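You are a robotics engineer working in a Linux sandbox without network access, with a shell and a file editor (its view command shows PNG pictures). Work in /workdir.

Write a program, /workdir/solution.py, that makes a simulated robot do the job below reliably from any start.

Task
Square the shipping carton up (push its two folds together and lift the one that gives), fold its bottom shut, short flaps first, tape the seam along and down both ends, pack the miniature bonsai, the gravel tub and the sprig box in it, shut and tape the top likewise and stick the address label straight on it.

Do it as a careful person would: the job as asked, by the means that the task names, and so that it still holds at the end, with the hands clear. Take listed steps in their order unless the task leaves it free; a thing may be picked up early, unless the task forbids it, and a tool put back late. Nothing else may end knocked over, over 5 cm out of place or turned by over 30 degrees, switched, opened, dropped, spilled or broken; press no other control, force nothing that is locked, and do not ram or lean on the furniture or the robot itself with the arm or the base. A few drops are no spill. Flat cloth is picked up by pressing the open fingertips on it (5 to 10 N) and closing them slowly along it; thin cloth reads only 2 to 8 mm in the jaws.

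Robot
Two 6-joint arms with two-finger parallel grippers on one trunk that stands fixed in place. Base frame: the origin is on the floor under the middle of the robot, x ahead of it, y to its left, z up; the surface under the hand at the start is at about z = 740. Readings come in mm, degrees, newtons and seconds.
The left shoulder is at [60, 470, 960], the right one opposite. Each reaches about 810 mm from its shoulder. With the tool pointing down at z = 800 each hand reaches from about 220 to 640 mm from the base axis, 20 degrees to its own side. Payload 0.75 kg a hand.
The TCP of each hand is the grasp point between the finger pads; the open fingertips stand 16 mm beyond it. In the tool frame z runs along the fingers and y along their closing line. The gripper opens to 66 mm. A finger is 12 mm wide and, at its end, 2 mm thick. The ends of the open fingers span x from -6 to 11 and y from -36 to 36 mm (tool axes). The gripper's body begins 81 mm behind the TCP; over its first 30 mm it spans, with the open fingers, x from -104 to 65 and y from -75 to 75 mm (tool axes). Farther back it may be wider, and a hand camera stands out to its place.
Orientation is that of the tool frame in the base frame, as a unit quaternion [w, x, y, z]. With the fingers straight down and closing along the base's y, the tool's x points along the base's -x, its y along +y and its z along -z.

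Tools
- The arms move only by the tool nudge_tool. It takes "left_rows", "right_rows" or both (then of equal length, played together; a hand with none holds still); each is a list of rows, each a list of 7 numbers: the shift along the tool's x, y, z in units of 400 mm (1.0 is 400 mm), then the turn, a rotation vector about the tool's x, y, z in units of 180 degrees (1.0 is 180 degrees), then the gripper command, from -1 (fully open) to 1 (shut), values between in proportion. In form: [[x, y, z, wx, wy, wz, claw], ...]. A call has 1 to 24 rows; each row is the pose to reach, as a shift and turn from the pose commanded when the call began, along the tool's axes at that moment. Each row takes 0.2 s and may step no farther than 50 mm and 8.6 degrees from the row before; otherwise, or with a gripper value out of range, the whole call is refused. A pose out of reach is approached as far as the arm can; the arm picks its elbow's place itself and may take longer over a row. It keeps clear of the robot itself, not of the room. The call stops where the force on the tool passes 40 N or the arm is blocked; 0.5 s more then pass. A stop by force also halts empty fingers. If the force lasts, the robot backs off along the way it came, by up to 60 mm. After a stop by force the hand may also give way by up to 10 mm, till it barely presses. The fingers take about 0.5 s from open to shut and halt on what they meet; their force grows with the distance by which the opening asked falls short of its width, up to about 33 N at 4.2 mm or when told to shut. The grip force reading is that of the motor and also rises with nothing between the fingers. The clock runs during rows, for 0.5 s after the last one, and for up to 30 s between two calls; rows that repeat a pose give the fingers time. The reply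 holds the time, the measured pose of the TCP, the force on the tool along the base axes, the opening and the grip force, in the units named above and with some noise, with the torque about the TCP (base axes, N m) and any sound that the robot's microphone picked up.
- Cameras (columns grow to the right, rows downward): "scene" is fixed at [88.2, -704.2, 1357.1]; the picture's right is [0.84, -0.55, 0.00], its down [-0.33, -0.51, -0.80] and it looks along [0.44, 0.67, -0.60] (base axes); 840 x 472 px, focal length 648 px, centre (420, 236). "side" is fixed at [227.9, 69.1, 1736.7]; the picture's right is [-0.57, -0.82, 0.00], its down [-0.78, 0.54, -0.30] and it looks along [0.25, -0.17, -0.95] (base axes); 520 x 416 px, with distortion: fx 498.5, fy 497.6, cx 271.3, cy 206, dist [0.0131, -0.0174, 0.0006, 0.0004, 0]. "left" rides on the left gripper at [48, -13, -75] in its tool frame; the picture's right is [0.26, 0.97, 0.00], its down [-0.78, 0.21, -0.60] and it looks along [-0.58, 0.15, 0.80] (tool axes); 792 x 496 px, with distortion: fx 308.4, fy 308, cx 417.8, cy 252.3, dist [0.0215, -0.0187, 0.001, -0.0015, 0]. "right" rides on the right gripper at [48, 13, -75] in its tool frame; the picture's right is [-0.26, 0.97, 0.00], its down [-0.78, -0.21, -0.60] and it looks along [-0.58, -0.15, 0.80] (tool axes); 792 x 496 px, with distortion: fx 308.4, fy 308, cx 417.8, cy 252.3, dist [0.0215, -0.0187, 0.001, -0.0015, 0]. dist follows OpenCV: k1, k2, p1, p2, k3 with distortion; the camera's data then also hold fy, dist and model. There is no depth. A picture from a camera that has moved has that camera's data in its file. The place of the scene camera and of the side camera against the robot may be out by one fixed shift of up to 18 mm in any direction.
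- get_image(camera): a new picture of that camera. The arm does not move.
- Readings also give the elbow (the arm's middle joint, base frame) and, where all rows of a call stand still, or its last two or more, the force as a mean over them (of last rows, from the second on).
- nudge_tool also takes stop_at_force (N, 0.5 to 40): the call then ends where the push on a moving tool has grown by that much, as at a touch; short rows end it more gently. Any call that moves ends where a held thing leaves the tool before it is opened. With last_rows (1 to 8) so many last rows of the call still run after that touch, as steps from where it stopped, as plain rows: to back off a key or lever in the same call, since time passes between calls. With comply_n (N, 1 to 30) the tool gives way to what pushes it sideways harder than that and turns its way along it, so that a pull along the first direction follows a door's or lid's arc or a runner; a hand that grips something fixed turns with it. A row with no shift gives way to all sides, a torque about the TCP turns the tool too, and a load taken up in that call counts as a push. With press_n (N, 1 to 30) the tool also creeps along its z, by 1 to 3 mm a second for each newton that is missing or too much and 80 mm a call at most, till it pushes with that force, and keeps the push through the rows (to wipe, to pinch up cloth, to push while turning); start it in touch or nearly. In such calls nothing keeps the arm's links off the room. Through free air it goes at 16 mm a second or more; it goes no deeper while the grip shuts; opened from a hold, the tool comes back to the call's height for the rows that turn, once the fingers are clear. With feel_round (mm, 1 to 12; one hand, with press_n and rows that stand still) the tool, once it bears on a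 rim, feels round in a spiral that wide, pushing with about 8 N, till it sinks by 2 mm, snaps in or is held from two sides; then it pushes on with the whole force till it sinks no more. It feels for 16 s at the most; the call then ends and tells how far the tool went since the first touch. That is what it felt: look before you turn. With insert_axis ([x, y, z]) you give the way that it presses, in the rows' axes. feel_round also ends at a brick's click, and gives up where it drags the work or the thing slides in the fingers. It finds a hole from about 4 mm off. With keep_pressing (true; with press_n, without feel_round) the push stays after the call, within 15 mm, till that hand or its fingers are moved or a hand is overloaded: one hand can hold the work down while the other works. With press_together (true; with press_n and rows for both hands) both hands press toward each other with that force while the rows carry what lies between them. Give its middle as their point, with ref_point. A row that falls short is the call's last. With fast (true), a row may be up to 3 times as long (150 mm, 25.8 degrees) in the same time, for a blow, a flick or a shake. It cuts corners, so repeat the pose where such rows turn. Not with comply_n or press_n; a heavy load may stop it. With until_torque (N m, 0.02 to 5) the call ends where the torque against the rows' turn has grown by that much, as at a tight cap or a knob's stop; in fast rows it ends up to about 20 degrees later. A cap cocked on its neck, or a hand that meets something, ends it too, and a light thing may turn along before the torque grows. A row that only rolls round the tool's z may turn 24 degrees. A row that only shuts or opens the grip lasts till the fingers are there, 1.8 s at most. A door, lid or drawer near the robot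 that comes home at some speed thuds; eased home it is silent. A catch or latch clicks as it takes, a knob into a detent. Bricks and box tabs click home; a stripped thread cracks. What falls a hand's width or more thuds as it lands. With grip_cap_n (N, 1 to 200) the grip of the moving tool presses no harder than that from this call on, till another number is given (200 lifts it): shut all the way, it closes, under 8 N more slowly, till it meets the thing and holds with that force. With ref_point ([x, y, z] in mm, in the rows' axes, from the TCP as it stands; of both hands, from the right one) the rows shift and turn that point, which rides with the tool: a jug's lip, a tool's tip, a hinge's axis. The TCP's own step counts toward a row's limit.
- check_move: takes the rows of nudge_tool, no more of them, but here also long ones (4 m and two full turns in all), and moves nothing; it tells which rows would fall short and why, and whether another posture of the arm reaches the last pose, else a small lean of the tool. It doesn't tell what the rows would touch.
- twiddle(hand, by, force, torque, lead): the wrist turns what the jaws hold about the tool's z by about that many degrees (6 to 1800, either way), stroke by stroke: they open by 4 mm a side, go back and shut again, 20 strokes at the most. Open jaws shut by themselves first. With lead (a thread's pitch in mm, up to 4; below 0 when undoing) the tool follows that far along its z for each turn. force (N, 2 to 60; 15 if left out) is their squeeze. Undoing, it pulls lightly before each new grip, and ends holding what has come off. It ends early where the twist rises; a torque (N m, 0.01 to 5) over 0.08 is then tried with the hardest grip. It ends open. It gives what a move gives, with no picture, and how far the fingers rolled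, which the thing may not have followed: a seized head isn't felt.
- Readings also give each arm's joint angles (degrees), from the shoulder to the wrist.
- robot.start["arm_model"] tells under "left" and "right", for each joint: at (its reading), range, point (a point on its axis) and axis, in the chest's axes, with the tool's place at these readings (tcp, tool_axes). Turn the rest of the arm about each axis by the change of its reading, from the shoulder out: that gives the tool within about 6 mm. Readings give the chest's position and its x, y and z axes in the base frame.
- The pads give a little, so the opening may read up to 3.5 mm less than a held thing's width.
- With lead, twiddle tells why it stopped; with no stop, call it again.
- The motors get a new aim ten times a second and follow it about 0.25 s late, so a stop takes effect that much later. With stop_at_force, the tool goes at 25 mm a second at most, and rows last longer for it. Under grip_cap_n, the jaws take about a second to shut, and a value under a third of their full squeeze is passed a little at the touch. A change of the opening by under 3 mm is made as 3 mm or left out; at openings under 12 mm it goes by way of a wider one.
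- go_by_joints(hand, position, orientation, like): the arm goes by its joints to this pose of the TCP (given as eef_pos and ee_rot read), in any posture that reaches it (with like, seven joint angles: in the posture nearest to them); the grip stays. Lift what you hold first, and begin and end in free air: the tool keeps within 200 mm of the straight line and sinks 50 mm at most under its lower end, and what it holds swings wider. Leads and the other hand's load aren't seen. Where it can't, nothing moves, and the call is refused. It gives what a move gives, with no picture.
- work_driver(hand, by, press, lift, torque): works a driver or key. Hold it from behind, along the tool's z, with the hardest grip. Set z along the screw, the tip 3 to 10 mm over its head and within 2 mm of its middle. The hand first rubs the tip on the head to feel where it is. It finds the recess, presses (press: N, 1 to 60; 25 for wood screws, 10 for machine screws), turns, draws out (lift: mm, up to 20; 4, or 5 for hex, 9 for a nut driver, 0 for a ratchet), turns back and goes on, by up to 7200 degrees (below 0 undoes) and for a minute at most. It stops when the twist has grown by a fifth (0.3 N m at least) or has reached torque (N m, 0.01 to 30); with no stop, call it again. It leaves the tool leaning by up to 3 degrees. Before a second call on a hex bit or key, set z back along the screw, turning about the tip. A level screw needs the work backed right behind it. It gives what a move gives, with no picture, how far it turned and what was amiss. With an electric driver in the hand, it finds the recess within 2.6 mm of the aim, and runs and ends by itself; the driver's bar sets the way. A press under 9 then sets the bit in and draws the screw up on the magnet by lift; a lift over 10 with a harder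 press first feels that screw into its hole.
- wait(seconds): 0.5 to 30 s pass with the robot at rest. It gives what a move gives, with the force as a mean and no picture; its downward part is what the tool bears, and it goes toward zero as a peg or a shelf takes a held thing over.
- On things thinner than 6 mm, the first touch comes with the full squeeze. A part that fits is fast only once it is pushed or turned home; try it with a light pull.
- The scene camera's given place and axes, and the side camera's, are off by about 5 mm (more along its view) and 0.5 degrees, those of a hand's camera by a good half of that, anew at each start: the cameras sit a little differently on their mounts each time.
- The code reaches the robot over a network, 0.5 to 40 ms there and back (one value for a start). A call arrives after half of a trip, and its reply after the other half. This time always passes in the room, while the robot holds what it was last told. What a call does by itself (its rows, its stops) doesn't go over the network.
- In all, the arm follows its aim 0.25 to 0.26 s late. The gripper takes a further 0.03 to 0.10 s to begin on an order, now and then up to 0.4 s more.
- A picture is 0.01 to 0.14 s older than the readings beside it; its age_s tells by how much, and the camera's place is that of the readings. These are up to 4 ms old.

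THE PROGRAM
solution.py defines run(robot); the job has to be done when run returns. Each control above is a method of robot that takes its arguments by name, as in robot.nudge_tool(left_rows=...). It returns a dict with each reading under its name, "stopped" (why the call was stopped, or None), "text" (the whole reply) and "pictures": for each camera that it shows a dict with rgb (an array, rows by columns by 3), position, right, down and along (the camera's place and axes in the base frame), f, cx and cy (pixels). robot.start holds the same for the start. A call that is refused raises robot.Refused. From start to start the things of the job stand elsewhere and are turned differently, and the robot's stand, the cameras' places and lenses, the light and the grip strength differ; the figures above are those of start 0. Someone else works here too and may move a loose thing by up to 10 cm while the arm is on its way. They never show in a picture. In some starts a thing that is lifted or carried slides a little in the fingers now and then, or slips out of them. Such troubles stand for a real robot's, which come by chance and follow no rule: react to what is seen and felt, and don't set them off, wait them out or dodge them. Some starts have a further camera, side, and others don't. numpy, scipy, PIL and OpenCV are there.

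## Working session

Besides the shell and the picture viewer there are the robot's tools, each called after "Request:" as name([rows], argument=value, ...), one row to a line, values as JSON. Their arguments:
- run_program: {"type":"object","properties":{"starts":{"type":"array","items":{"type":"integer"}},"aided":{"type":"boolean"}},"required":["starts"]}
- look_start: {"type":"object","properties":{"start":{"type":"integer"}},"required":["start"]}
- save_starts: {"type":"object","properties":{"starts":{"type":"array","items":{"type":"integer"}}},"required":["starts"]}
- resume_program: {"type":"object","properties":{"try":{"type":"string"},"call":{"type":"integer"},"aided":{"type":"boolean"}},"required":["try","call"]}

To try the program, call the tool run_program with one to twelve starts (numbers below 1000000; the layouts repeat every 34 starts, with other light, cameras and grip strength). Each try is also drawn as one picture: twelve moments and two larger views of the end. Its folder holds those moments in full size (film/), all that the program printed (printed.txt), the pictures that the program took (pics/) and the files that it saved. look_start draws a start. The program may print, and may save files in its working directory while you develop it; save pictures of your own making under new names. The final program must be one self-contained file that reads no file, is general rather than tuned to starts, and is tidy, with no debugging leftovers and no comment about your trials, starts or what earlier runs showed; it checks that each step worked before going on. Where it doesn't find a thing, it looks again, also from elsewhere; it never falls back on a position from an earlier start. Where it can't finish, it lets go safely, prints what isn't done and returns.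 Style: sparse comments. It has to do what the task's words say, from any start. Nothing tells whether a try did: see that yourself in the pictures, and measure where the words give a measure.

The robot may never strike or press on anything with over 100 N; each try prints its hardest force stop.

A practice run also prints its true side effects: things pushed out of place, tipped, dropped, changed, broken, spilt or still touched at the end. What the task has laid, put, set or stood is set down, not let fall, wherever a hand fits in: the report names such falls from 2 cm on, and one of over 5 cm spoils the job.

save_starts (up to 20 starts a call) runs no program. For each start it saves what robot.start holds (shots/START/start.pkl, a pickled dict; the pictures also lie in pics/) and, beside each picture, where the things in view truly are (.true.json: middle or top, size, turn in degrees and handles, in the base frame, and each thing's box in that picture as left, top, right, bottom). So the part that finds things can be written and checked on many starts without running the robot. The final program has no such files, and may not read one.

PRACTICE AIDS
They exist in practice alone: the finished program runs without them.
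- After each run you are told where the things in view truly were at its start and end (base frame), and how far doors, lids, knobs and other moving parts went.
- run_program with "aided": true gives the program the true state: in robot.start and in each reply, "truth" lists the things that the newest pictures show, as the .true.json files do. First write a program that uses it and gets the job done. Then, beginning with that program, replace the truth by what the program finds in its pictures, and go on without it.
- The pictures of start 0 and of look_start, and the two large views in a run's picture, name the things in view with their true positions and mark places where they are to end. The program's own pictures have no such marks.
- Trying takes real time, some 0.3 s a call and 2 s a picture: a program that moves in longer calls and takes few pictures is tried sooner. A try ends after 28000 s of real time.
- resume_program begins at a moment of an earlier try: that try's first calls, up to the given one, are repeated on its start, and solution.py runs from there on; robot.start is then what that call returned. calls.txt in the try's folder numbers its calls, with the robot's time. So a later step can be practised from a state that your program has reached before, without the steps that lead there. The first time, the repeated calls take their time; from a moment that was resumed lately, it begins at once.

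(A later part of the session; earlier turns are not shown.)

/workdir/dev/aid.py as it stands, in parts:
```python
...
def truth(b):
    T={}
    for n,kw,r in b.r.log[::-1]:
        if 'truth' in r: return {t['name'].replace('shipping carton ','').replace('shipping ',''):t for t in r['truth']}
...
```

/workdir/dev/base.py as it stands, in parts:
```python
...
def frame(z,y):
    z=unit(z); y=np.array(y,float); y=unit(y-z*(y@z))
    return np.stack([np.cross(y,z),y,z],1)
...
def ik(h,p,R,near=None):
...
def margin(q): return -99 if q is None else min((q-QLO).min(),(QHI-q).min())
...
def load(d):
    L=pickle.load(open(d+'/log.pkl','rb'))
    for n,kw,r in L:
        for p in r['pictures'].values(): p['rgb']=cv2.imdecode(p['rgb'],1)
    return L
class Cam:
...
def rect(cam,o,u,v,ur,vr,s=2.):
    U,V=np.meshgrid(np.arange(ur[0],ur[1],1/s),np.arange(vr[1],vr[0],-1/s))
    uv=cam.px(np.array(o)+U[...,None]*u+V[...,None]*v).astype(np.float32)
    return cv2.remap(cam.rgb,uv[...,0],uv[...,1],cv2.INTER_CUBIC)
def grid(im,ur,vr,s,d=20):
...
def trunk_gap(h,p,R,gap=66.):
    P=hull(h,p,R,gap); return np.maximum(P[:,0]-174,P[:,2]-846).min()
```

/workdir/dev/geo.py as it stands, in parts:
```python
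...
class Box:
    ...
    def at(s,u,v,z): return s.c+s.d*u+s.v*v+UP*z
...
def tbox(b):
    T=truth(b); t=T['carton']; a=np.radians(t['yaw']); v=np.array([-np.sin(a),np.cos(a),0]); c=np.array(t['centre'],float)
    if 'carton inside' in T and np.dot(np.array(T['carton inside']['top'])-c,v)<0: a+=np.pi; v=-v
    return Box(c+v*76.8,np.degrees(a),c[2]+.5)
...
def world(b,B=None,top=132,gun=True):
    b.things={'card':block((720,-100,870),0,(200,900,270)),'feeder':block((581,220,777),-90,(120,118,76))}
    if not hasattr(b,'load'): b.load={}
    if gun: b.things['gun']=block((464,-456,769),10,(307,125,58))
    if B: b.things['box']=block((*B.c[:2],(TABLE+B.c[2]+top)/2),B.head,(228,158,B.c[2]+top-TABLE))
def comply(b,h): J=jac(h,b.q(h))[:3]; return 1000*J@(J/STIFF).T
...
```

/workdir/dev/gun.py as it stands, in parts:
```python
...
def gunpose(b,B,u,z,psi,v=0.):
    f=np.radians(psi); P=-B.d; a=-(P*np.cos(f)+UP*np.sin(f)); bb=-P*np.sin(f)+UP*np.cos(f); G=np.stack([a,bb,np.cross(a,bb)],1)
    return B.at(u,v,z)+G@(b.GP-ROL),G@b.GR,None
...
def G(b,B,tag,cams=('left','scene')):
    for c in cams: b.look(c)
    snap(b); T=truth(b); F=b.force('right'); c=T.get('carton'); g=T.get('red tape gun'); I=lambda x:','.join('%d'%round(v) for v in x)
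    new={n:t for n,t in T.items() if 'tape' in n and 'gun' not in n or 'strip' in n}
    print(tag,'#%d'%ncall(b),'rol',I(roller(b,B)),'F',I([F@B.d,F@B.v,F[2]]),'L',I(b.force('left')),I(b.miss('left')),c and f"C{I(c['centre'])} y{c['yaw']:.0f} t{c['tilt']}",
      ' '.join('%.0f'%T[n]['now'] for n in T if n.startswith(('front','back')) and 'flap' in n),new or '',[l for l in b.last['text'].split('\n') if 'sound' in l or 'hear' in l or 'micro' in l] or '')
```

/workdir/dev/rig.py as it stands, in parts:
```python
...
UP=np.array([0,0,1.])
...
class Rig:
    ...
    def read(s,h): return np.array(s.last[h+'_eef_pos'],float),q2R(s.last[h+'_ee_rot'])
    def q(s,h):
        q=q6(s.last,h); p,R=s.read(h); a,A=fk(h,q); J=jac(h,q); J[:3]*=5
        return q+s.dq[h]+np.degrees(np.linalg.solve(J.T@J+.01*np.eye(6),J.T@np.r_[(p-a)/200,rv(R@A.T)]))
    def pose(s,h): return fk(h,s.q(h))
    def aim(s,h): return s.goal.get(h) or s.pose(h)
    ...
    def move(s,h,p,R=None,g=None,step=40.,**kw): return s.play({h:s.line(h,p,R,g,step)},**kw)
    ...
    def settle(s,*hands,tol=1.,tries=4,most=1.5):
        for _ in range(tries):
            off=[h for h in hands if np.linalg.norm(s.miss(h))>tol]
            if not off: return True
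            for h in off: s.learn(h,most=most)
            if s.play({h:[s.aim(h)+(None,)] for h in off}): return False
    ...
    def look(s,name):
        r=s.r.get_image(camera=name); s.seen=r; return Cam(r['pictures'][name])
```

```bash
cd /workdir && cat > dev/x_tape2.py <<'E'
def main(b):
    b.look('scene'); B=tbox(b); world(b,B,60,False); top=57.2; b.push['right']=UP*5; print(b.q('right'))
    for psi in(120,128,135,141,147,153):
        b.move('right',*gunpose(b,B,62,top+7,psi),step=6); G(b,B,f'psi{psi}',['left']); print(b.q('right'))
    b.move('right',*gunpose(b,B,70,top+50,145),step=10); G(b,B,'lift',['left','side'])
    b.move('right',*gunpose(b,B,200,top+90,120),step=20); G(b,B,'away',['left','side','scene'])
    p,R=b.pose('left')
    for z in(8,16,30,60): b.move('left',p+UP*z,R,step=5); G(b,B,f'L+{z}',['scene'])
    G(b,B,'end',['left','side'])
E
./mk dev/gun.py+dev/x_tape2.py 054 286
```

```text
[ 22.  -11.7 109.7  34.4  37.6 164.1]
Traceback (most recent call last):
  File "/workdir/solution.py", line 183, in move
    def move(s,h,p,R=None,g=None,step=40.,**kw): return s.play({h:s.line(h,p,R,g,step)},**kw)
  File "/workdir/solution.py", line 143, in play
    for q,(_,_,g) in zip(s.joints(h,v),v):
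  File "/workdir/solution.py", line 136, in joints
    if q is None or margin(q-s.dq[h])<0 or abs(q[4])<8: raise ValueError(f'{h} hand cannot reach {np.round(p)} {q}')
ValueError: right hand cannot reach [ 419. -205. 1107.] [ 32.6 -12.  108.   15.1  35.4 182.8]
```

```bash
cd /workdir && cat dev/dry.py; head -c 200 solution.py; grep -o "OFFSET=.*" solution.py | head -1; wc -l runs/054*/calls.txt
```

```text
# kinematic mock: python3 dev/dry.py [start] [run call]
import sys,pickle,json,glob,os,numpy as np
sys.path.insert(0,'/workdir'); exec(open('/workdir/dev/base.py').read())
S=sys.argv[1] if len(sys.argv)>1 else '7'
import solution
class Mock:
    class Refused(Exception): pass
    def __init__(s):
        if len(sys.argv)>2:
            L=[l for l in load(glob.glob(f'/workdir/runs/{sys.argv[1]}*')[0]) if l[0]!='note']; k=int(sys.argv[2])-solution.BASE; st=dict(L[0][2]); 
            for l in L[:k+1]:
                pics=dict(st['pictures'],**l[2]['pictures']); st.update(l[2]); st['pictures']=pics
            s.start=st
        else:
            s.start=pickle.load(open(f'/workdir/shots/{S}/start.pkl','rb')); T={}
            for f in glob.glob(f'/workdir/shots/{S}/pics/*.true.json'):
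                for t in json.load(open(f))['things']: T[t['name']]=t
            s.start['truth']=list(T.values())
        s.st=dict(s.start,stopped=None,text=''); s.n=0
    def out(s): s.n+=1; return dict(s.st,pictures={})
    def nudge_tool(s,**kw):
        for h in HANDS:
            rows=kw.get(h+'_rows')
            if not rows: continue
            assert len(rows)<=24
            p0,R0=np.array(s.st[h+'_eef_pos']),q2R(s.st[h+'_ee_rot']); q=q6(s.st,h)
            for r in rows:
                p,R=p0+R0@np.array(r[:3])*400,R0@ex(np.array(r[3:6])*np.pi); q=ik(h,p,R,q)
                assert q is not None and margin(q)>=0,(h,p,q)
                if trunk_gap(h,p,R)<0: print('near trunk',h,p.round(),round(trunk_gap(h,p,R)),file=sys.stderr)
            s.st[h+'_eef_pos']=list(p); s.st[h+'_ee_rot']=R2q(R); s.st[h+'_joint angles']=[q[0],q[1],0,*q[2:]]; s.st[h+'_opening']=33*(1-r[6])
        return s.out()
    def get_image(s,camera): return dict(s.out(),pictures={camera:s.start['pictures'].get(camera) or list(s.start['pictures'].values())[0]})
    def go_by_joints(s,hand,position,orientation,like=None):
        q=ik(hand,np.array(position),q2R(orientation),None if like is None else np.array(like[:2]+like[3:])); s.st[hand+'_eef_pos']=position; s.st[hand+'_ee_rot']=orientation; s.st[hand+'_joint angles']=[q[0],q[1],0,*q[2:]]; return s.out()
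    def wait(s,seconds): return s.out()
    def check_move(s,**kw): return s.out()
import solution; os.chdir('/workdir/tmp'); m=Mock(); solution.run(m)
t=open('out.txt').read(); i=t.find('Traceback'); print('dry ok, calls',m.n) if i<0 else print(t[max(0,i-200):i]+'\n'.join(l for l in t[i:].split('\n') if '~~' not in l and '^^' not in l))
STATE='gASVIQoAAAAAAAB9lCiMAmRxlH2UKIwEbGVmdJSMFm51bXB5Ll9jb3JlLm11bHRpYXJyYXmUjAxfcmVjb25zdHJ1Y3SUk5SMBW51bXB5lIwHbmRhcnJheZSTlEsAhZRDAWKUh5RSlChLAUsGhZRoB4wFZHR5cGWUk5SMAmY4lImIh5RSlChLA4wBPJROTk5K/OFFSET=286; BASE=252
286 runs/054_start7/calls.txt
```

```bash
cd /workdir && cat > dev/x_dbg.py <<'E'
def main(b):
    b.look('scene'); B=tbox(b); print(B.c,B.head,b.pose('right')[0],b.aim('right')[0],b.q('right'),[n for n in truth(b)])
    for u,psi in((60,112),(62,120),(62,140),(30,106),(30,120)):
        P=gunpose(b,B,u,64,psi); print(u,psi,P[0],ik('right',*P[:2],b.q('right')))
E
./mk dev/gun.py+dev/x_dbg.py 054 286; cat tmp/out.txt
```

```text
dry ok, calls 1
[360.2 -95.8 871.5] -61.0 [ 440.1 -242.1 1102.6] [ 416.1 -200.5 1108.6] [ 22.  -11.7 109.7  34.4  37.6 164.1] ['carton', 'miniature bonsai', 'inside', 'gravel tub', 'sprig box', 'address label', 'left bottom flap', 'back bottom flap', 'red tape gun', 'front bottom flap', 'left wall', 'back wall', 'right bottom flap', 'left top flap', 'right wall', 'back top flap']
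60 112 [ 439.2 -242.2 1099.2] [ 22.3 -11.5 109.6  33.2  38.  164.8]
62 120 [ 450.8 -263.  1082.8] [ 14.6  -9.2 112.1  50.2  41.5 151. ]
62 140 [ 471.4 -300.3 1030.1] [  1.4   1.5 116.9  77.3  55.  130.2]
30 106 [ 416.1 -200.5 1109.4] [ 34.1 -12.  107.3  11.7  35.7 185.8]
30 120 [ 435.2 -235.  1082.8] [ 20.6 -10.4 113.3  46.8  37.1 157.1]
```

```bash
cd /workdir && sed -i 's/^    b.look(.scene.); B=tbox(b); world/    b.goal.pop("right"); b.look("scene"); B=tbox(b); world/' dev/x_tape2.py && ./mk dev/gun.py+dev/x_tape2.py 054 286
```

```text
dry ok, calls 30
```

Request:
resume_program(try="054_start7", call=286, aided=true)

```text
start 7: the program ran to its end; ended at 380 s after 30 calls; force stops 0; side effects: post gun is still touched; picture: runs/055_start7/film.png
truly, at the start (base frame, mm): shipping carton middle [450.0, -55.0, 742.0], turned -90.0 degrees; miniature bonsai middle [456.0, 315.0, 783.0], turned -162.0 degrees; shipping carton inside top [400.0, -55.0, 818.0], turned -90.0 degrees; gravel tub middle [312.0, 283.0, 771.0], turned 174.0 degrees; sprig box middle [315.0, 152.0, 757.0], turned -12.0 degrees; address label middle [555.0, 220.0, 815.0], turned -90.0 degrees; shipping carton front bottom flap middle [356.0, -55.0, 742.0], turned to 0.0 degrees (shut 90.0, open 0.0); shipping carton left bottom flap middle [360.0, -20.0, 748.0], turned to 0.0 degrees (shut 90.0, open 0.0); shipping carton back bottom flap middle [356.0, -205.0, 751.0], turned to 0.0 degrees (shut 90.0, open 0.0); shipping carton left wall middle [450.0, -20.0, 748.0], turned to 2.0 degrees (shut 90.0, open 0.0); shipping carton back wall middle [450.0, -205.0, 751.0], turned to 178.0 degrees (shut 90.0, open 0.0); label feeder middle [581.0, 220.0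, 777.0], turned -90.0 degrees; shipping carton left top flap middle [540.0, -20.0, 748.0], turned to 0.0 degrees (shut 90.0, open 0.0); shipping carton front top flap middle [544.0, -55.0, 742.0], turned to 0.0 degrees (shut 90.0, open 0.0); shipping carton back top flap middle [544.0, -205.0, 751.0], turned to 0.0 degrees (shut 90.0, open 0.0); red tape gun middle [464.0, -456.0, 769.0], turned 10.0 degrees
truly, at the end (base frame, mm): shipping carton middle [290.0, -129.0, 871.0], turned -61.0 degrees; miniature bonsai middle [456.0, 315.0, 783.0], turned -162.0 degrees; shipping carton inside top [357.0, -92.0, 921.0], turned -61.0 degrees; gravel tub middle [312.0, 283.0, 771.0], turned 174.0 degrees; sprig box middle [266.0, 163.0, 757.0], turned -20.0 degrees; address label middle [555.0, 220.0, 815.0], turned -90.0 degrees; shipping carton left bottom flap middle [321.0, -28.0, 924.0], turned to 89.0 degrees (shut 90.0, open 0.0); red tape gun middle [510.0, -377.0, 1116.0], turned 117.0 degrees; shipping carton back bottom flap middle [391.0, -74.0, 934.0], turned to 78.7 degrees (shut 90.0, open 0.0); shipping carton front bottom flap middle [322.0, -111.0, 934.0], turned to 78.7 degrees (shut 90.0, open 0.0); shipping carton left wall middle [303.0, 6.0, 871.0], turned to 89.8 degrees (shut 90.0, open 0.0); shipping carton back wall middle [424.0, -55.0, 871.0], turned to 90.2 degrees (shut 90.0, open 0.0); shipping carton right bottom flap middle [392.0, -157.0, 924.0], turned to 89.0 degrees (shut 90.0, open 0.0); shipping carton left top flap middle [304.0, 6.0, 781.0], turned to 0.1 degrees (shut 90.0, open 0.0); shipping carton right wall middle [411.0, -190.0, 871.0], turned to 89.8 degrees (shut 90.0, open 0.0); shipping carton front top flap middle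 [295.0, -126.0, 777.0], turned to 8.2 degrees (shut 90.0, open 0.0)
truly, parts that move: shipping carton front bottom flap turns from 90 (shut) to 0 (open) degrees: 0 at the start, 0 to 90.3 on the way, 78.7 at the end; shipping carton left bottom flap turns from 90 (shut) to 0 (open) degrees: 0 at the start, 0 to 90 on the way, 89 at the end; shipping carton back bottom flap turns from 90 (shut) to 0 (open) degrees: 0 at the start, 0 to 90.3 on the way, 78.7 at the end; shipping carton left wall turns from 90 (shut) to 0 (open) degrees: 2 at the start, 2 to 89.8 on the way, 89.8 at the end; shipping carton back wall turns from 90 (shut) to 0 (open) degrees: 178 at the start, 90.2 to 178 on the way, 90.2 at the end; shipping carton left top flap turns from 90 (shut) to 0 (open) degrees: 0 at the start, 0 to 0.2 on the way, 0.1 at the end; shipping carton front top flap turns from 90 (shut) to 0 (open) degrees: 0 at the start, 0 to 8.2 on the way, 8.2 at the end; shipping carton back top flap turns from 90 (shut) to 0 (open) degrees: 0 at the start, 0 to 1.1 on the way, 0.6 at the end
```

```bash
cd /workdir && ./last; ./mo side,left 3 520 - -7:
```

```text
/workdir/runs/055_start7
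[ 22.  -11.6 109.6  34.4  37.6 164.1]
psi120 #289 rol 61,4,69 F 0,0,0 L 0,1,10 1,0,5 C293,-133,871 y-61 t90 90 90 1  
[ 14.7  -9.5 112.   50.8  41.1 151.1]
psi128 #291 rol 60,2,70 F 0,1,0 L 0,0,10 1,0,5 C293,-133,871 y-61 t90 90 90 1  
[  8.6  -6.1 114.   63.6  46.4 141.3]
psi135 #293 rol 60,1,70 F 0,0,1 L 0,1,11 1,0,5 C293,-133,871 y-61 t90 90 90 1  
[  4.2  -2.2 115.7  72.2  51.5 134.9]
psi141 #295 rol 61,2,73 F -1,1,2 L 0,0,10 1,0,5 C293,-133,871 y-61 t90 90 90 1  ['heard: snap']
[  0.8   1.7 117.   79.   56.2 130. ]
psi147 #297 rol 64,3,75 F 1,-1,2 L -1,0,11 1,0,5 C293,-133,871 y-61 t90 90 90 1  
[ -2.    6.2 117.5  83.8  60.6 127.2]
psi153 #299 rol 66,5,76 F 2,1,3 L 0,-1,11 1,0,5 C293,-133,871 y-61 t90 90 90 1  
[ -4.1  10.8 118.3  88.4  64.9 124.2]
lift #302 rol 70,-2,104 F 2,0,-7 L 0,1,11 0,-1,5 C292,-133,871 y-61 t90 90 90 0  
away #306 rol 200,0,148 F -3,-3,-7 L 0,-1,10 0,-1,5 C292,-133,871 y-61 t90 90 90 0  
L+8 #308 rol 200,0,148 F -2,-4,-5 L 2,-3,1 -1,1,-7 C291,-132,871 y-61 t90 90 90 1  
L+16 #310 rol 200,0,148 F -2,-3,-5 L 0,0,-2 -3,4,-13 C290,-130,872 y-61 t90 89 89 1  
L+30 #312 rol 200,0,148 F -2,-3,-4 L 0,1,-3 -5,4,-18 C290,-129,871 y-61 t90 80 80 1  
L+60 #314 rol 200,1,148 F -2,-2,-6 L -1,0,-3 -3,4,-19 C290,-129,871 y-61 t90 79 79 1  
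end #316 rol 200,1,148 F -2,-2,-6 L -1,0,-3 -3,4,-19 C290,-129,871 y-61 t90 79 79 8  
/workdir/runs/055_start7 7 (1248, 1560, 3)
```

View /workdir/tmp/m.png

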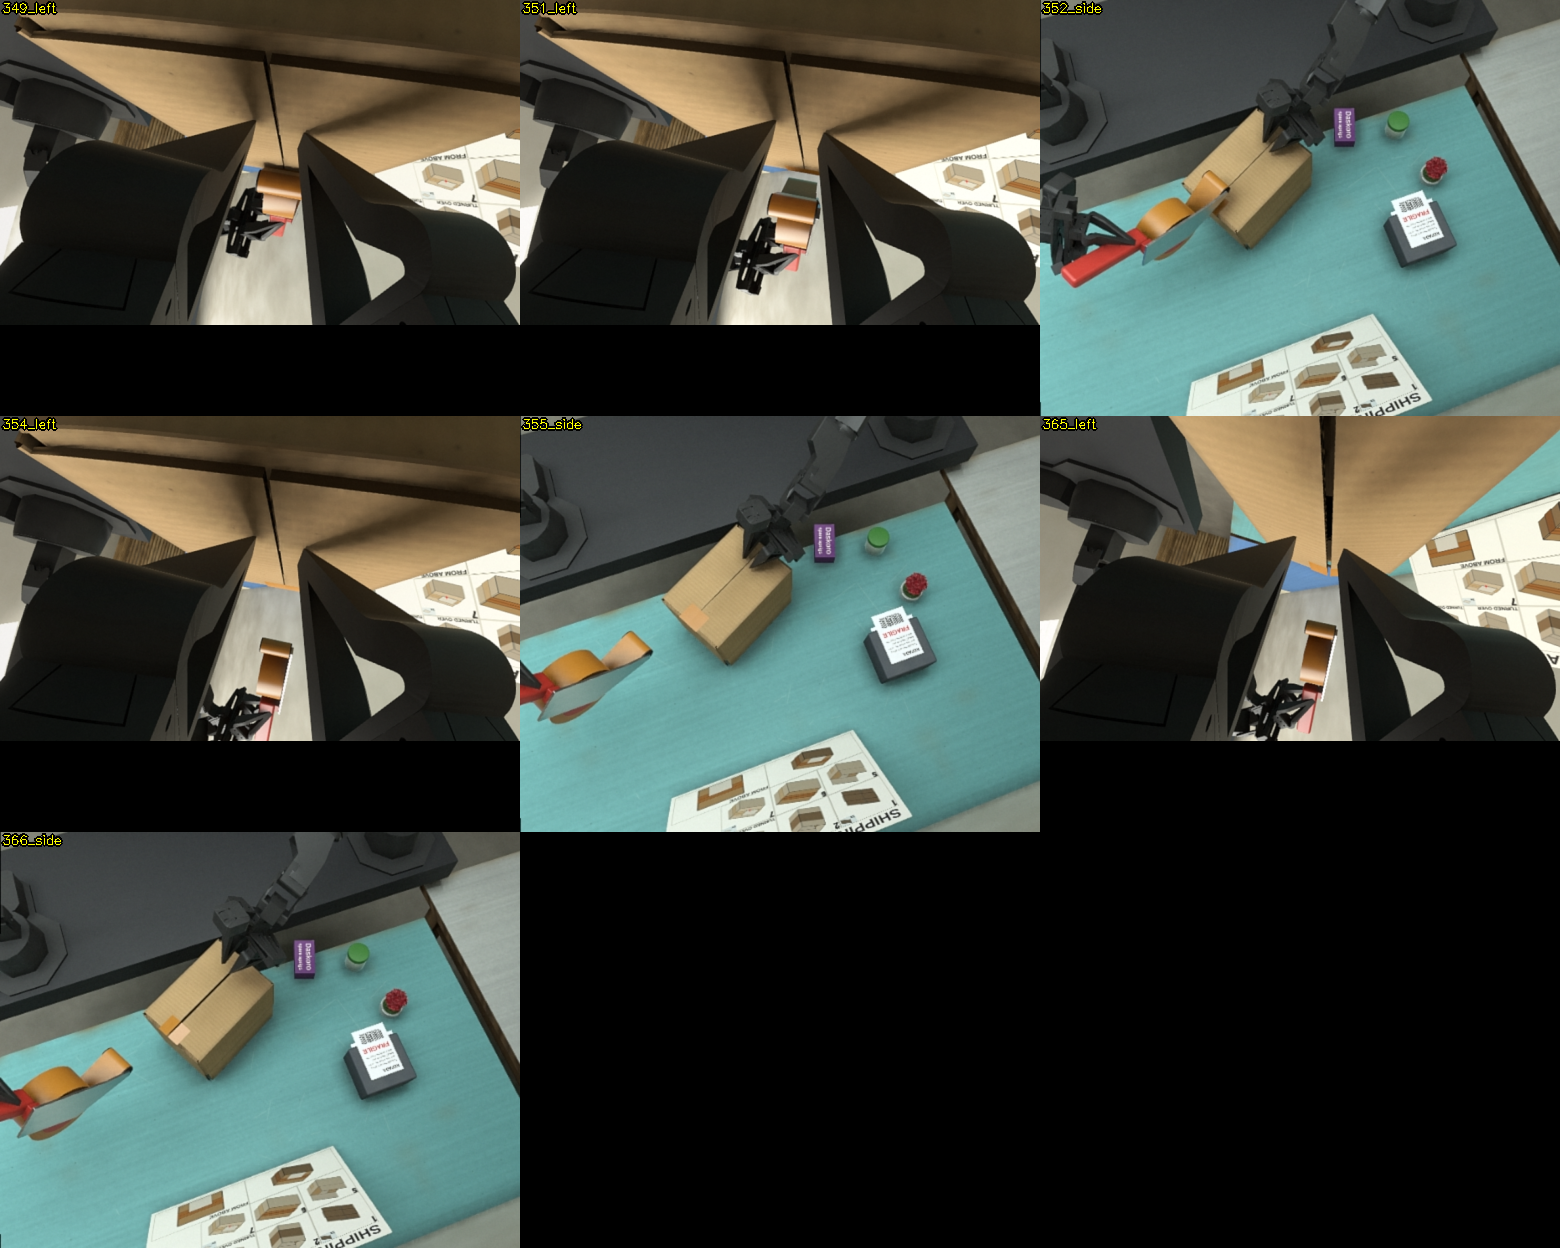

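```bash
cd /workdir && python3 - <<'E'
import cv2,numpy as np
exec(open('dev/base.py').read())
L=load('runs/055_start7')
P=[(n,kw,r) for n,kw,r in L if n=='get_image']
o=[]
a=np.radians(-61); d=np.array([np.cos(a),np.sin(a),0]); v=np.cross([0,0,1],d)
for n,kw,r in P:
    if kw['camera']=='side':
        c=Cam(r['pictures']['side']); im=rect(c,[360,-96,928.7],d,v,(-130,140),(-90,90),2.5); o.append(grid(im,(-130,140),(-90,90),2.5))
sc=[r for n,kw,r in P if kw['camera']=='scene']
for r in (sc[1],sc[-1]):
    c=Cam(r['pictures']['scene']); im=rect(c,[360,-96,928.7],d,v,(-130,140),(-90,90),2.5); o.append(grid(im,(-130,140),(-90,90),2.5))
o=o[1:]
cv2.imwrite('tmp/m.png',np.vstack([np.hstack(o[:2]),np.hstack(o[2:4])]))
E
```

```text
(no output)
```

View /workdir/tmp/m.png

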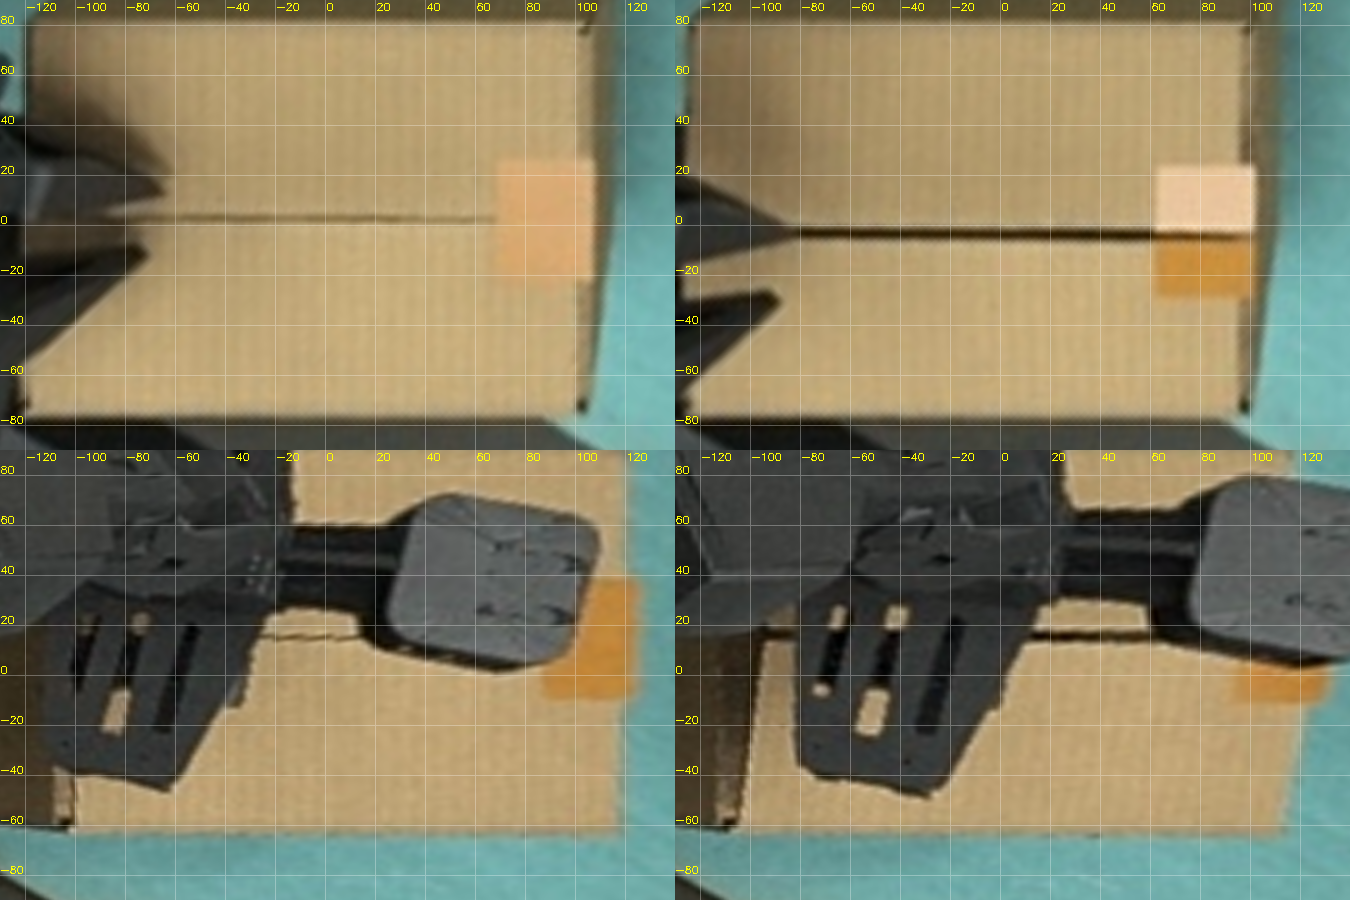

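```bash
cd /workdir
cat > dev/x_tape2.py <<'E'
def main(b):
    b.look("scene"); B=tbox(b); world(b,B,60,False); top=57.2; b.push['right']=UP*5
    for psi in(98,125,150):
        b.move('right',*gunpose(b,B,140,top-75,psi),step=10); b.settle('right',most=3); z=top-75; got=0
        print(psi,b.q('right'),1/(B.d@comply(b,'right')@B.d))
        for u in(119,115,111,107,103):
            b.move('right',*gunpose(b,B,u,z,psi),step=5); z+=13
            b.move('right',*gunpose(b,B,u,z,psi),step=4); rip='rip' in b.last['text']; G(b,B,f'u{u}',['scene']); got+=rip
        b.look('side')
        if got: break
        b.move('right',*gunpose(b,B,140,z,psi),step=10)
E
./mk dev/gun.py+dev/x_tape2.py 054 261
```

```text
,0,5 C293,-133,871 y-61 t90 90 90 1  
u111 #276 rol 111,3,29 F 0,-1,-4 L 0,0,12 1,0,5 C293,-133,871 y-61 t90 90 90 1  
u107 #279 rol 107,3,42 F 0,-1,-4 L 0,0,12 1,0,5 C293,-133,871 y-61 t90 90 90 1  
Traceback (most recent call last):
  File "/workdir/solution.py", line 183, in move
    def move(s,h,p,R=None,g=None,step=40.,**kw): return s.play({h:s.line(h,p,R,g,step)},**kw)
  File "/workdir/solution.py", line 143, in play
    for q,(_,_,g) in zip(s.joints(h,v),v):
  File "/workdir/solution.py", line 136, in joints
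    if q is None or margin(q-s.dq[h])<0 or abs(q[4])<8: raise ValueError(f'{h} hand cannot reach {np.round(p)} {q}')
ValueError: right hand cannot reach [ 439. -242. 1090.] [ 28.3 -11.8 110.1  10.5  34.1 176.8]
```

```bash
cd /workdir && sed -i 's/for psi in(98,125,150)/for psi in(105,128,150)/' dev/x_tape2.py && ./mk dev/gun.py+dev/x_tape2.py 054 261
```

```text
dry ok, calls 67
```

Request:
resume_program(try="054_start7", call=261, aided=true)

```text
start 7: the program ran to its end; ended at 395 s after 56 calls; force stops 0; side effects: post carton back bottom is still touched; post carton front bottom is still touched; post gun is still touched; picture: runs/056_start7/film.png
truly, at the start (base frame, mm): shipping carton middle [450.0, -55.0, 742.0], turned -90.0 degrees; miniature bonsai middle [456.0, 315.0, 783.0], turned -162.0 degrees; shipping carton inside top [400.0, -55.0, 818.0], turned -90.0 degrees; gravel tub middle [312.0, 283.0, 771.0], turned 174.0 degrees; sprig box middle [315.0, 152.0, 757.0], turned -12.0 degrees; address label middle [555.0, 220.0, 815.0], turned -90.0 degrees; shipping carton front bottom flap middle [356.0, -55.0, 742.0], turned to 0.0 degrees (shut 90.0, open 0.0); shipping carton left bottom flap middle [360.0, -20.0, 748.0], turned to 0.0 degrees (shut 90.0, open 0.0); shipping carton back bottom flap middle [356.0, -205.0, 751.0], turned to 0.0 degrees (shut 90.0, open 0.0); shipping carton left wall middle [450.0, -20.0, 748.0], turned to 2.0 degrees (shut 90.0, open 0.0); shipping carton back wall middle [450.0, -205.0, 751.0], turned to 178.0 degrees (shut 90.0, open 0.0); label feeder middle [581.0, 220.0, 777.0], turned -90.0 degrees; shipping carton left top flap middle [540.0, -20.0, 748.0],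 turned to 0.0 degrees (shut 90.0, open 0.0); shipping carton front top flap middle [544.0, -55.0, 742.0], turned to 0.0 degrees (shut 90.0, open 0.0); shipping carton back top flap middle [544.0, -205.0, 751.0], turned to 0.0 degrees (shut 90.0, open 0.0); red tape gun middle [464.0, -456.0, 769.0], turned 10.0 degrees
truly, at the end (base frame, mm): shipping carton middle [293.0, -133.0, 871.0], turned -61.0 degrees; miniature bonsai middle [456.0, 315.0, 783.0], turned -162.0 degrees; shipping carton inside top [360.0, -96.0, 921.0], turned -61.0 degrees; gravel tub middle [312.0, 283.0, 771.0], turned 174.0 degrees; sprig box middle [266.0, 163.0, 757.0], turned -20.0 degrees; address label middle [555.0, 220.0, 815.0], turned -90.0 degrees; shipping carton left bottom flap middle [324.0, -31.0, 923.0], turned to 90.0 degrees (shut 90.0, open 0.0); shipping carton back bottom flap middle [394.0, -77.0, 927.0], turned to 90.3 degrees (shut 90.0, open 0.0); shipping carton front bottom flap middle [326.0, -114.0, 927.0], turned to 90.3 degrees (shut 90.0, open 0.0); red tape gun middle [488.0, -335.0, 939.0], turned 116.0 degrees; shipping carton left wall middle [306.0, 2.0, 871.0], turned to 89.8 degrees (shut 90.0, open 0.0); shipping carton back wall middle [428.0, -59.0, 871.0], turned to 90.2 degrees (shut 90.0, open 0.0); shipping carton right bottom flap middle [395.0, -160.0, 923.0], turned to 90.0 degrees (shut 90.0, open 0.0); shipping carton left top flap middle [307.0, 2.0, 781.0], turned to 0.2 degrees (shut 90.0, open 0.0); shipping carton right wall middle [414.0, -194.0, 871.0], turned to 89.8 degrees (shut 90.0, open 0.0); shipping carton back top flap middle [427.0, -59.0, 778.0], turned to 1.0 degrees (shut 90.0, open 0.0)
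truly, parts that move: shipping carton front bottom flap turns from 90 (shut) to 0 (open) degrees: 0 at the start, 0 to 90.3 on the way, 90.3 at the end; shipping carton left bottom flap turns from 90 (shut) to 0 (open) degrees: 0 at the start, 0 to 90 on the way, 90 at the end; shipping carton back bottom flap turns from 90 (shut) to 0 (open) degrees: 0 at the start, 0 to 90.3 on the way, 90.3 at the end; shipping carton left wall turns from 90 (shut) to 0 (open) degrees: 2 at the start, 2 to 89.8 on the way, 89.8 at the end; shipping carton back wall turns from 90 (shut) to 0 (open) degrees: 178 at the start, 90.2 to 178 on the way, 90.2 at the end; shipping carton left top flap turns from 90 (shut) to 0 (open) degrees: 0 at the start, 0 to 0.2 on the way, 0.2 at the end; shipping carton front top flap turns from 90 (shut) to 0 (open) degrees: 0 at the start, 0 to 0 on the way, 0 at the end; shipping carton back top flap turns from 90 (shut) to 0 (open) degrees: 0 at the start, 0 to 1.1 on the way, 1 at the end
```

```bash
cd /workdir && ./last; ./mo side 3 520 - -
```

```text
/workdir/runs/056_start7
105 [ 13.9  -6.7 117.6  44.9  31.2 140.4] 0.31499786935473134
u119 #266 rol 121,1,-6 F 1,0,-7 L 0,0,11 1,0,5 C293,-133,871 y-61 t90 90 90 1  
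u115 #269 rol 120,1,6 F 1,0,-7 L -1,0,11 1,0,5 C293,-133,871 y-61 t90 90 90 1  
u111 #272 rol 120,1,18 F 3,0,-6 L 0,1,10 1,0,5 C293,-133,871 y-61 t90 90 90 1  
u107 #275 rol 118,2,31 F 4,1,-8 L 0,1,10 1,0,5 C293,-133,871 y-61 t90 90 90 1  
u103 #278 rol 116,2,43 F 4,1,-8 L -1,1,12 1,0,5 C293,-133,871 y-61 t90 90 90 1  
128 [ -3.6   7.2 115.7  73.4  51.4 117.3] 0.292166033966389
u119 #286 rol 119,2,-7 F 0,0,-8 L 0,0,11 1,0,5 C293,-133,871 y-61 t90 90 90 1  
u115 #289 rol 119,1,7 F 2,1,-8 L 0,1,11 1,0,5 C293,-133,871 y-61 t90 90 90 1  
u111 #292 rol 119,2,18 F 3,2,-8 L 0,1,11 1,0,5 C293,-133,871 y-61 t90 90 90 1  
u107 #295 rol 119,2,31 F 4,1,-8 L 0,2,11 1,0,5 C293,-133,871 y-61 t90 90 90 1  
u103 #298 rol 118,4,43 F 2,1,-8 L -1,1,11 1,0,5 C293,-133,871 y-61 t90 90 90 1  
150 [-12.2  26.2 110.5  83.4  68.6 113.2] 0.29623908045704994
u119 #304 rol 123,2,-8 F 1,0,-7 L 0,0,11 1,0,5 C293,-133,871 y-61 t90 90 90 1  
u115 #307 rol 122,2,7 F 3,1,-7 L -1,0,10 1,0,5 C293,-133,871 y-61 t90 90 90 1  
u111 #310 rol 123,4,18 F 4,0,-7 L 0,1,11 1,0,5 C293,-133,871 y-61 t90 90 90 1  ['heard: rip']
u107 #313 rol 122,4,31 F 5,0,-8 L -1,0,12 1,0,5 C293,-133,871 y-61 t90 90 90 1  ['heard: rip']
u103 #316 rol 121,4,43 F 5,1,-8 L -1,0,11 1,0,5 C293,-133,871 y-61 t90 90 90 1  
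/workdir/runs/056_start7 3 (416, 1560, 3)
```

```bash
cd /workdir
ls tmp | head -80; grep -l gun runs/0[01]*/solution.py | head -20; cat dev/x_gun.py | head -30
```

```text
an1.py
an2.py
an3.py
an4.py
cal_004_start1.pkl
cal_004_start7.pkl
dims.py
fr2.py
fr3.py
fric.py
g1.py
hull.py
hull0.npy
hull66.npy
keep.pkl
ko.pkl
lay.py
log.pkl
m.png
m1.png
m2.png
m3.png
mont.py
out.txt
pl1.py
rec.pkl
state.pkl
stiff.py
tab.py
runs/006_start7/solution.py
runs/007_start7/solution.py
runs/008_start7/solution.py
runs/009_start7/solution.py
runs/010_start7/solution.py
runs/011_start7/solution.py
runs/012_start7/solution.py
runs/013_start7/solution.py
G_=['red tape gun']
BETA=np.radians(55)
GP=np.array([-50,-17,-3.]); GR=frame([np.cos(BETA),0,-np.sin(BETA)],[0,1,0]); ROL=np.array([144,-50,0.])
def gunpose(roller,P,phi):
    f=np.radians(phi); a=-(P*np.cos(f)+UP*np.sin(f)); bb=-P*np.sin(f)+UP*np.cos(f); G=np.stack([a,bb,np.cross(a,bb)],1)
    return np.array(roller)+G@(GP-ROL),G@GR
def main(b):
    global GR,GP
    b.dq={h:np.array(v) for h,v in DQ[7].items()}
    G0=rz(np.radians(10)); C=np.array([464,-456,769.]); p=C+G0@GP; R=G0@frame(-UP,[0,1,0])
    b.jmove('right',p+UP*120,R,66); b.move('right',p+UP*40); b.settle({'right':(p+UP*40,R)}); b.move('right',p,step=15); b.settle({'right':(p,R)})
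    b.grip('right',0,5); b.look('right'); show(b,'grip',['right'],G_)
    for k in(100,160,220,280):
        b.move('right',p+UP*k,step=15); show(b,f'up{k}',['right'],G_)
    t=truth(b)['red tape gun']; G=rz(np.radians(t['yaw']))@ry(np.radians(t['tilt'])); p,R=b.pose('right'); GP=G.T@(p-t['centre']); GR=G.T@R; print(GP,GR); b.look('right')
    P=np.array([-1.,0,0]); r0=np.array([500,-200,850.])
    b.jmove('right',*gunpose(r0,P,90)); b.look('right'); show(b,'yaw',['right'],G_)
    for eye in([440,-20,900],[340,-50,900]):
        b.jmove('left',*camlook('left',np.array(eye)+[0,60,30.],r0+UP*30)); b.look('left')
    b.jmove('left',*camlook('left',np.array([380,60,930.]),[470,-200,770]))
    r0[2]=790; b.move('right',*gunpose(r0,P,70)); b.settle({'right':gunpose(r0,P,70)}); b.look('left'); show(b,'low',['right'],G_)
    for z in(775,768,763,758,753):
        r0[2]=z; b.move('right',*gunpose(r0,P,70),step=5); show(b,f'z{z}',['right'],G_)
    b.look('left')
    for k in range(4):
        r0+=P*30; b.move('right',*gunpose(r0,P,70),step=5); b.look('left'); show(b,'pull',['right'],G_)
    for k in range(3):
        r0+=UP*20; b.move('right',*gunpose(r0,P,70),step=5); b.look('left'); show(b,'lift',['right'],G_)
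    b.look('scene')
```

```bash
cd /workdir && d=$(grep -l "'yaw',\['right'\]" runs/0[01]*/solution.py | tail -1); d=$(dirname $d); echo $d; ./mo left 2 700 150,0,700,400 1:5 $(basename $d)
```

```text
runs/009_start7
/workdir/runs/009_start7 4 (1018, 1400, 3)
```

View /workdir/tmp/m.png

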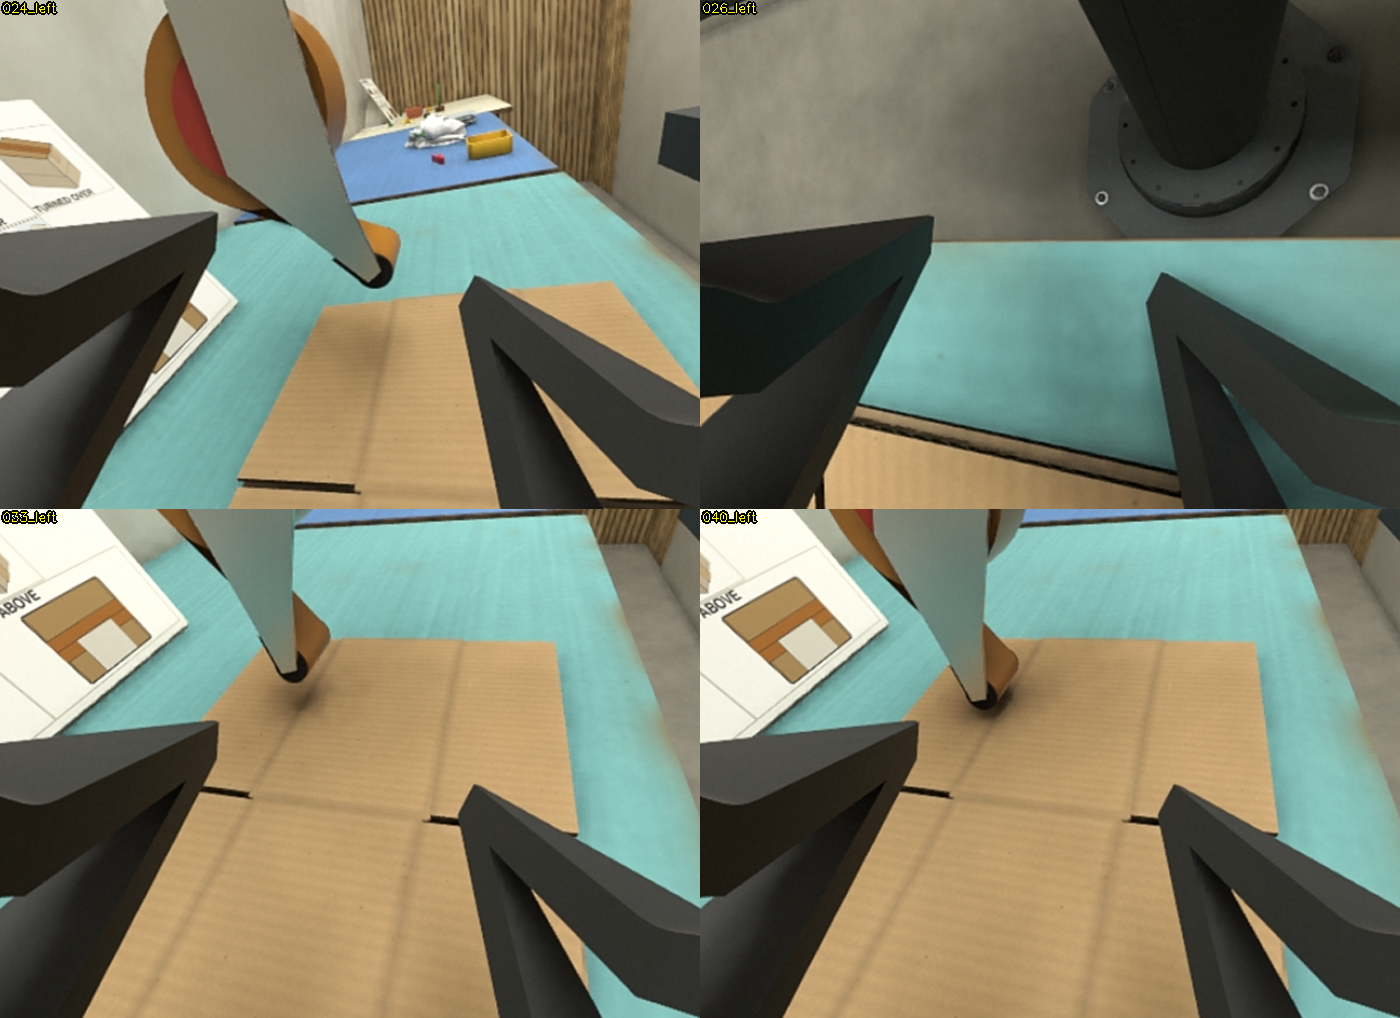

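```bash
cd /workdir && cat > tmp/pl2.py <<'E'
import sys
for f in('base','rig','geo','gun'): exec(open(f'/workdir/dev/{f}.py').read())
np.set_printoptions(suppress=True,linewidth=170,precision=0)
class O: pass
def mk(beta,flip,a):
    b=O(); be=np.radians(beta); b.GP=np.array([a,-15,2.]); b.GR=frame([np.cos(be),0,-np.sin(be)],[0,-1 if flip else 1,0]); return b
def marg(q,p,R):
    if q is None: return -99
    return min(margin(q),q[4]-12,trunk_gap('right',p,R),(592-np.linalg.norm(p-R[:,2]*199.6-[60,-470,960]))*.7)
def stroke(P0,P1):
    return [(125,0,P0),(125,60,P0),(113,69,min(P0,132)),(60,69,112),(0,69,90),(-60,69,68),(-113,69,max(P1,52)),(-125,57,P1),(-125,-5,P1),(-125,-5,56)]
def score(b,B,keys,show=False):
    m=99;q=None
    for u,z,psi in keys:
        p,R,_=gunpose(b,B,u,z,psi); q=ik('right',p,R,q); k=marg(q,p,R); m=min(m,k)
        if show: print('   ',u,z,psi,p,q,round(k))
        if q is None or m<-25: return -99
    return m
if __name__=='__main__':
  for mid in(871.5,799):
   for beta,flip,a in((47,0,-47),(31,0,-60),(31,1,-60),(47,1,-47)):
    b=mk(beta,flip,a); res=[]
    for head in range(-180,180,10):
        best=(-99,)
        for x in range(340,481,20):
            for y in range(-300,151,30):
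                B=Box((x,y),head,mid)
                if min(B.at(u,v,0)[0] for u in(-112,112) for v in(-77,77))<255: continue
                best=max(best,(round(score(b,B,stroke(148,42))),head,x,y))
        if best[0]>-15: res.append(best)
    print(mid,beta,flip,res)
E
time python3 tmp/pl2.py
```

```text
871.5 47 0 []
871.5 31 0 []
871.5 31 1 [(-2, -80, 360, -300), (19, -70, 420, -300), (21, -60, 380, -270), (2, -50, 400, -180)]
871.5 47 1 [(14, -90, 340, -300), (29, -80, 420, -300), (34, -70, 380, -300), (33, -60, 400, -270), (30, -50, 400, -150), (9, -40, 400, -60)]
799 47 0 []
799 31 0 []
799 31 1 [(-8, -90, 340, -300), (16, -80, 360, -300), (26, -70, 400, -300), (24, -60, 380, -240), (13, -50, 400, -150)]
799 47 1 [(-1, -100, 360, -300), (24, -90, 360, -300), (29, -80, 360, -270), (23, -70, 380, -210), (21, -60, 400, -300), (19, -50, 420, -120), (10, -40, 400, -60)]
real	0m10.651s
user	0m9.987s
sys	0m0.179s
```

```bash
cd /workdir && cat > tmp/pl3.py <<'E'
exec(open('/workdir/tmp/pl2.py').read().split("if __name__")[0])
def stroke(P0,P1):
    return [(125,0,P0),(125,55,P0),(113,69,min(P0,132)),(60,69,112),(0,69,92),(-60,69,72),(-113,69,58),(-125,57,52),(-125,38,P1),(-125,-12,P1),(-125,-12,56)]
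for mid in(871.5,799):
  for beta in(31,38):
    b=mk(beta,1,-42); print(mid,beta)
    for y in range(-220,-79,28):
        print('  y',y,[max((round(score(b,Box((x,y),head,mid),stroke(148,42))),head) for head in range(-70,-30,3)) for x in(340,360,380,400,420)])
b=mk(33,1,-42); score(b,Box((370,-160),-48,871.5),stroke(148,42),1)
E
time python3 tmp/pl3.py
```

```text
871.5 31
  y -220 [(26, -52), (26, -55), (26, -55), (27, -58), (25, -58)]
  y -192 [(26, -49), (26, -52), (26, -52), (20, -55), (19, -55)]
  y -164 [(27, -46), (24, -46), (24, -49), (13, -52), (10, -52)]
  y -136 [(25, -43), (17, -46), (14, -46), (6, -49), (0, -49)]
  y -108 [(16, -40), (10, -43), (2, -43), (-1, -46), (-99, -31)]
  y -80 [(3, -37), (2, -40), (-8, -43), (-99, -31), (-99, -31)]
871.5 38
  y -220 [(32, -52), (33, -55), (32, -55), (32, -58), (31, -61)]
  y -192 [(33, -49), (33, -52), (33, -55), (30, -55), (26, -55)]
  y -164 [(32, -46), (32, -49), (29, -52), (28, -52), (24, -52)]
  y -136 [(31, -46), (29, -46), (25, -46), (22, -49), (16, -49)]
  y -108 [(26, -40), (25, -43), (18, -43), (15, -46), (5, -46)]
  y -80 [(19, -37), (19, -40), (8, -43), (5, -43), (-3, -46)]
799 31
  y -220 [(29, -58), (28, -58), (28, -61), (25, -61), (22, -61)]
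  y -192 [(29, -55), (27, -58), (26, -58), (23, -58), (20, -58)]
  y -164 [(28, -52), (24, -52), (21, -52), (18, -55), (17, -55)]
  y -136 [(22, -46), (22, -49), (18, -49), (14, -49), (9, -52)]
  y -108 [(19, -43), (15, -43), (14, -46), (9, -46), (2, -49)]
  y -80 [(15, -40), (9, -40), (7, -43), (-4, -43), (-5, -46)]
799 38
  y -220 [(30, -55), (30, -58), (30, -64), (29, -64), (27, -64)]
  y -192 [(30, -58), (29, -55), (29, -58), (27, -61), (26, -61)]
  y -164 [(29, -52), (28, -55), (27, -55), (24, -55), (21, -55)]
  y -136 [(28, -49), (26, -52), (25, -52), (22, -52), (18, -52)]
  y -108 [(25, -46), (22, -46), (19, -49), (18, -49), (14, -49)]
  y -80 [(21, -43), (19, -43), (14, -43), (12, -46), (9, -46)]
    125 0 148 [ 570. -385.  940.] [-10.  44.  66.  60.  93. -44.] 26
    125 55 148 [ 570. -385.  995.] [-10.  40.  62.  61.  97. -37.] 29
    113 69 132 [ 545. -357. 1055.] [ -5.  25.  70.  51.  89. -37.] 37
    60 69 112 [ 477. -282. 1100.] [ 10.   5.  85.  35.  73. -31.] 53
    0 69 92 [ 396. -192. 1125.] [38. -6. 90.  5. 63. -5.] 51
    -60 69 72 [ 312.  -99. 1128.] [ 68.   1.  84. -30.  73.  24.] 53
    -113 69 58 [ 247.  -26. 1117.] [ 84.  16.  69. -44.  87.  31.] 39
    -125 57 52 [ 227.   -4. 1097.] [ 88.  23.  65. -49.  91.  32.] 35
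    -125 38 42 [ 208.   17. 1060.] [ 92.  31.  61. -55.  96.  33.] 30
    -125 -12 42 [ 208.   17. 1010.] [ 92.  33.  68. -55.  91.  40.] 35
    -125 -12 56 [ 235.  -13. 1033.] [ 86.  20.  79. -47.  80.  42.] 46
real	0m3.978s
user	0m2.482s
sys	0m0.135s
```

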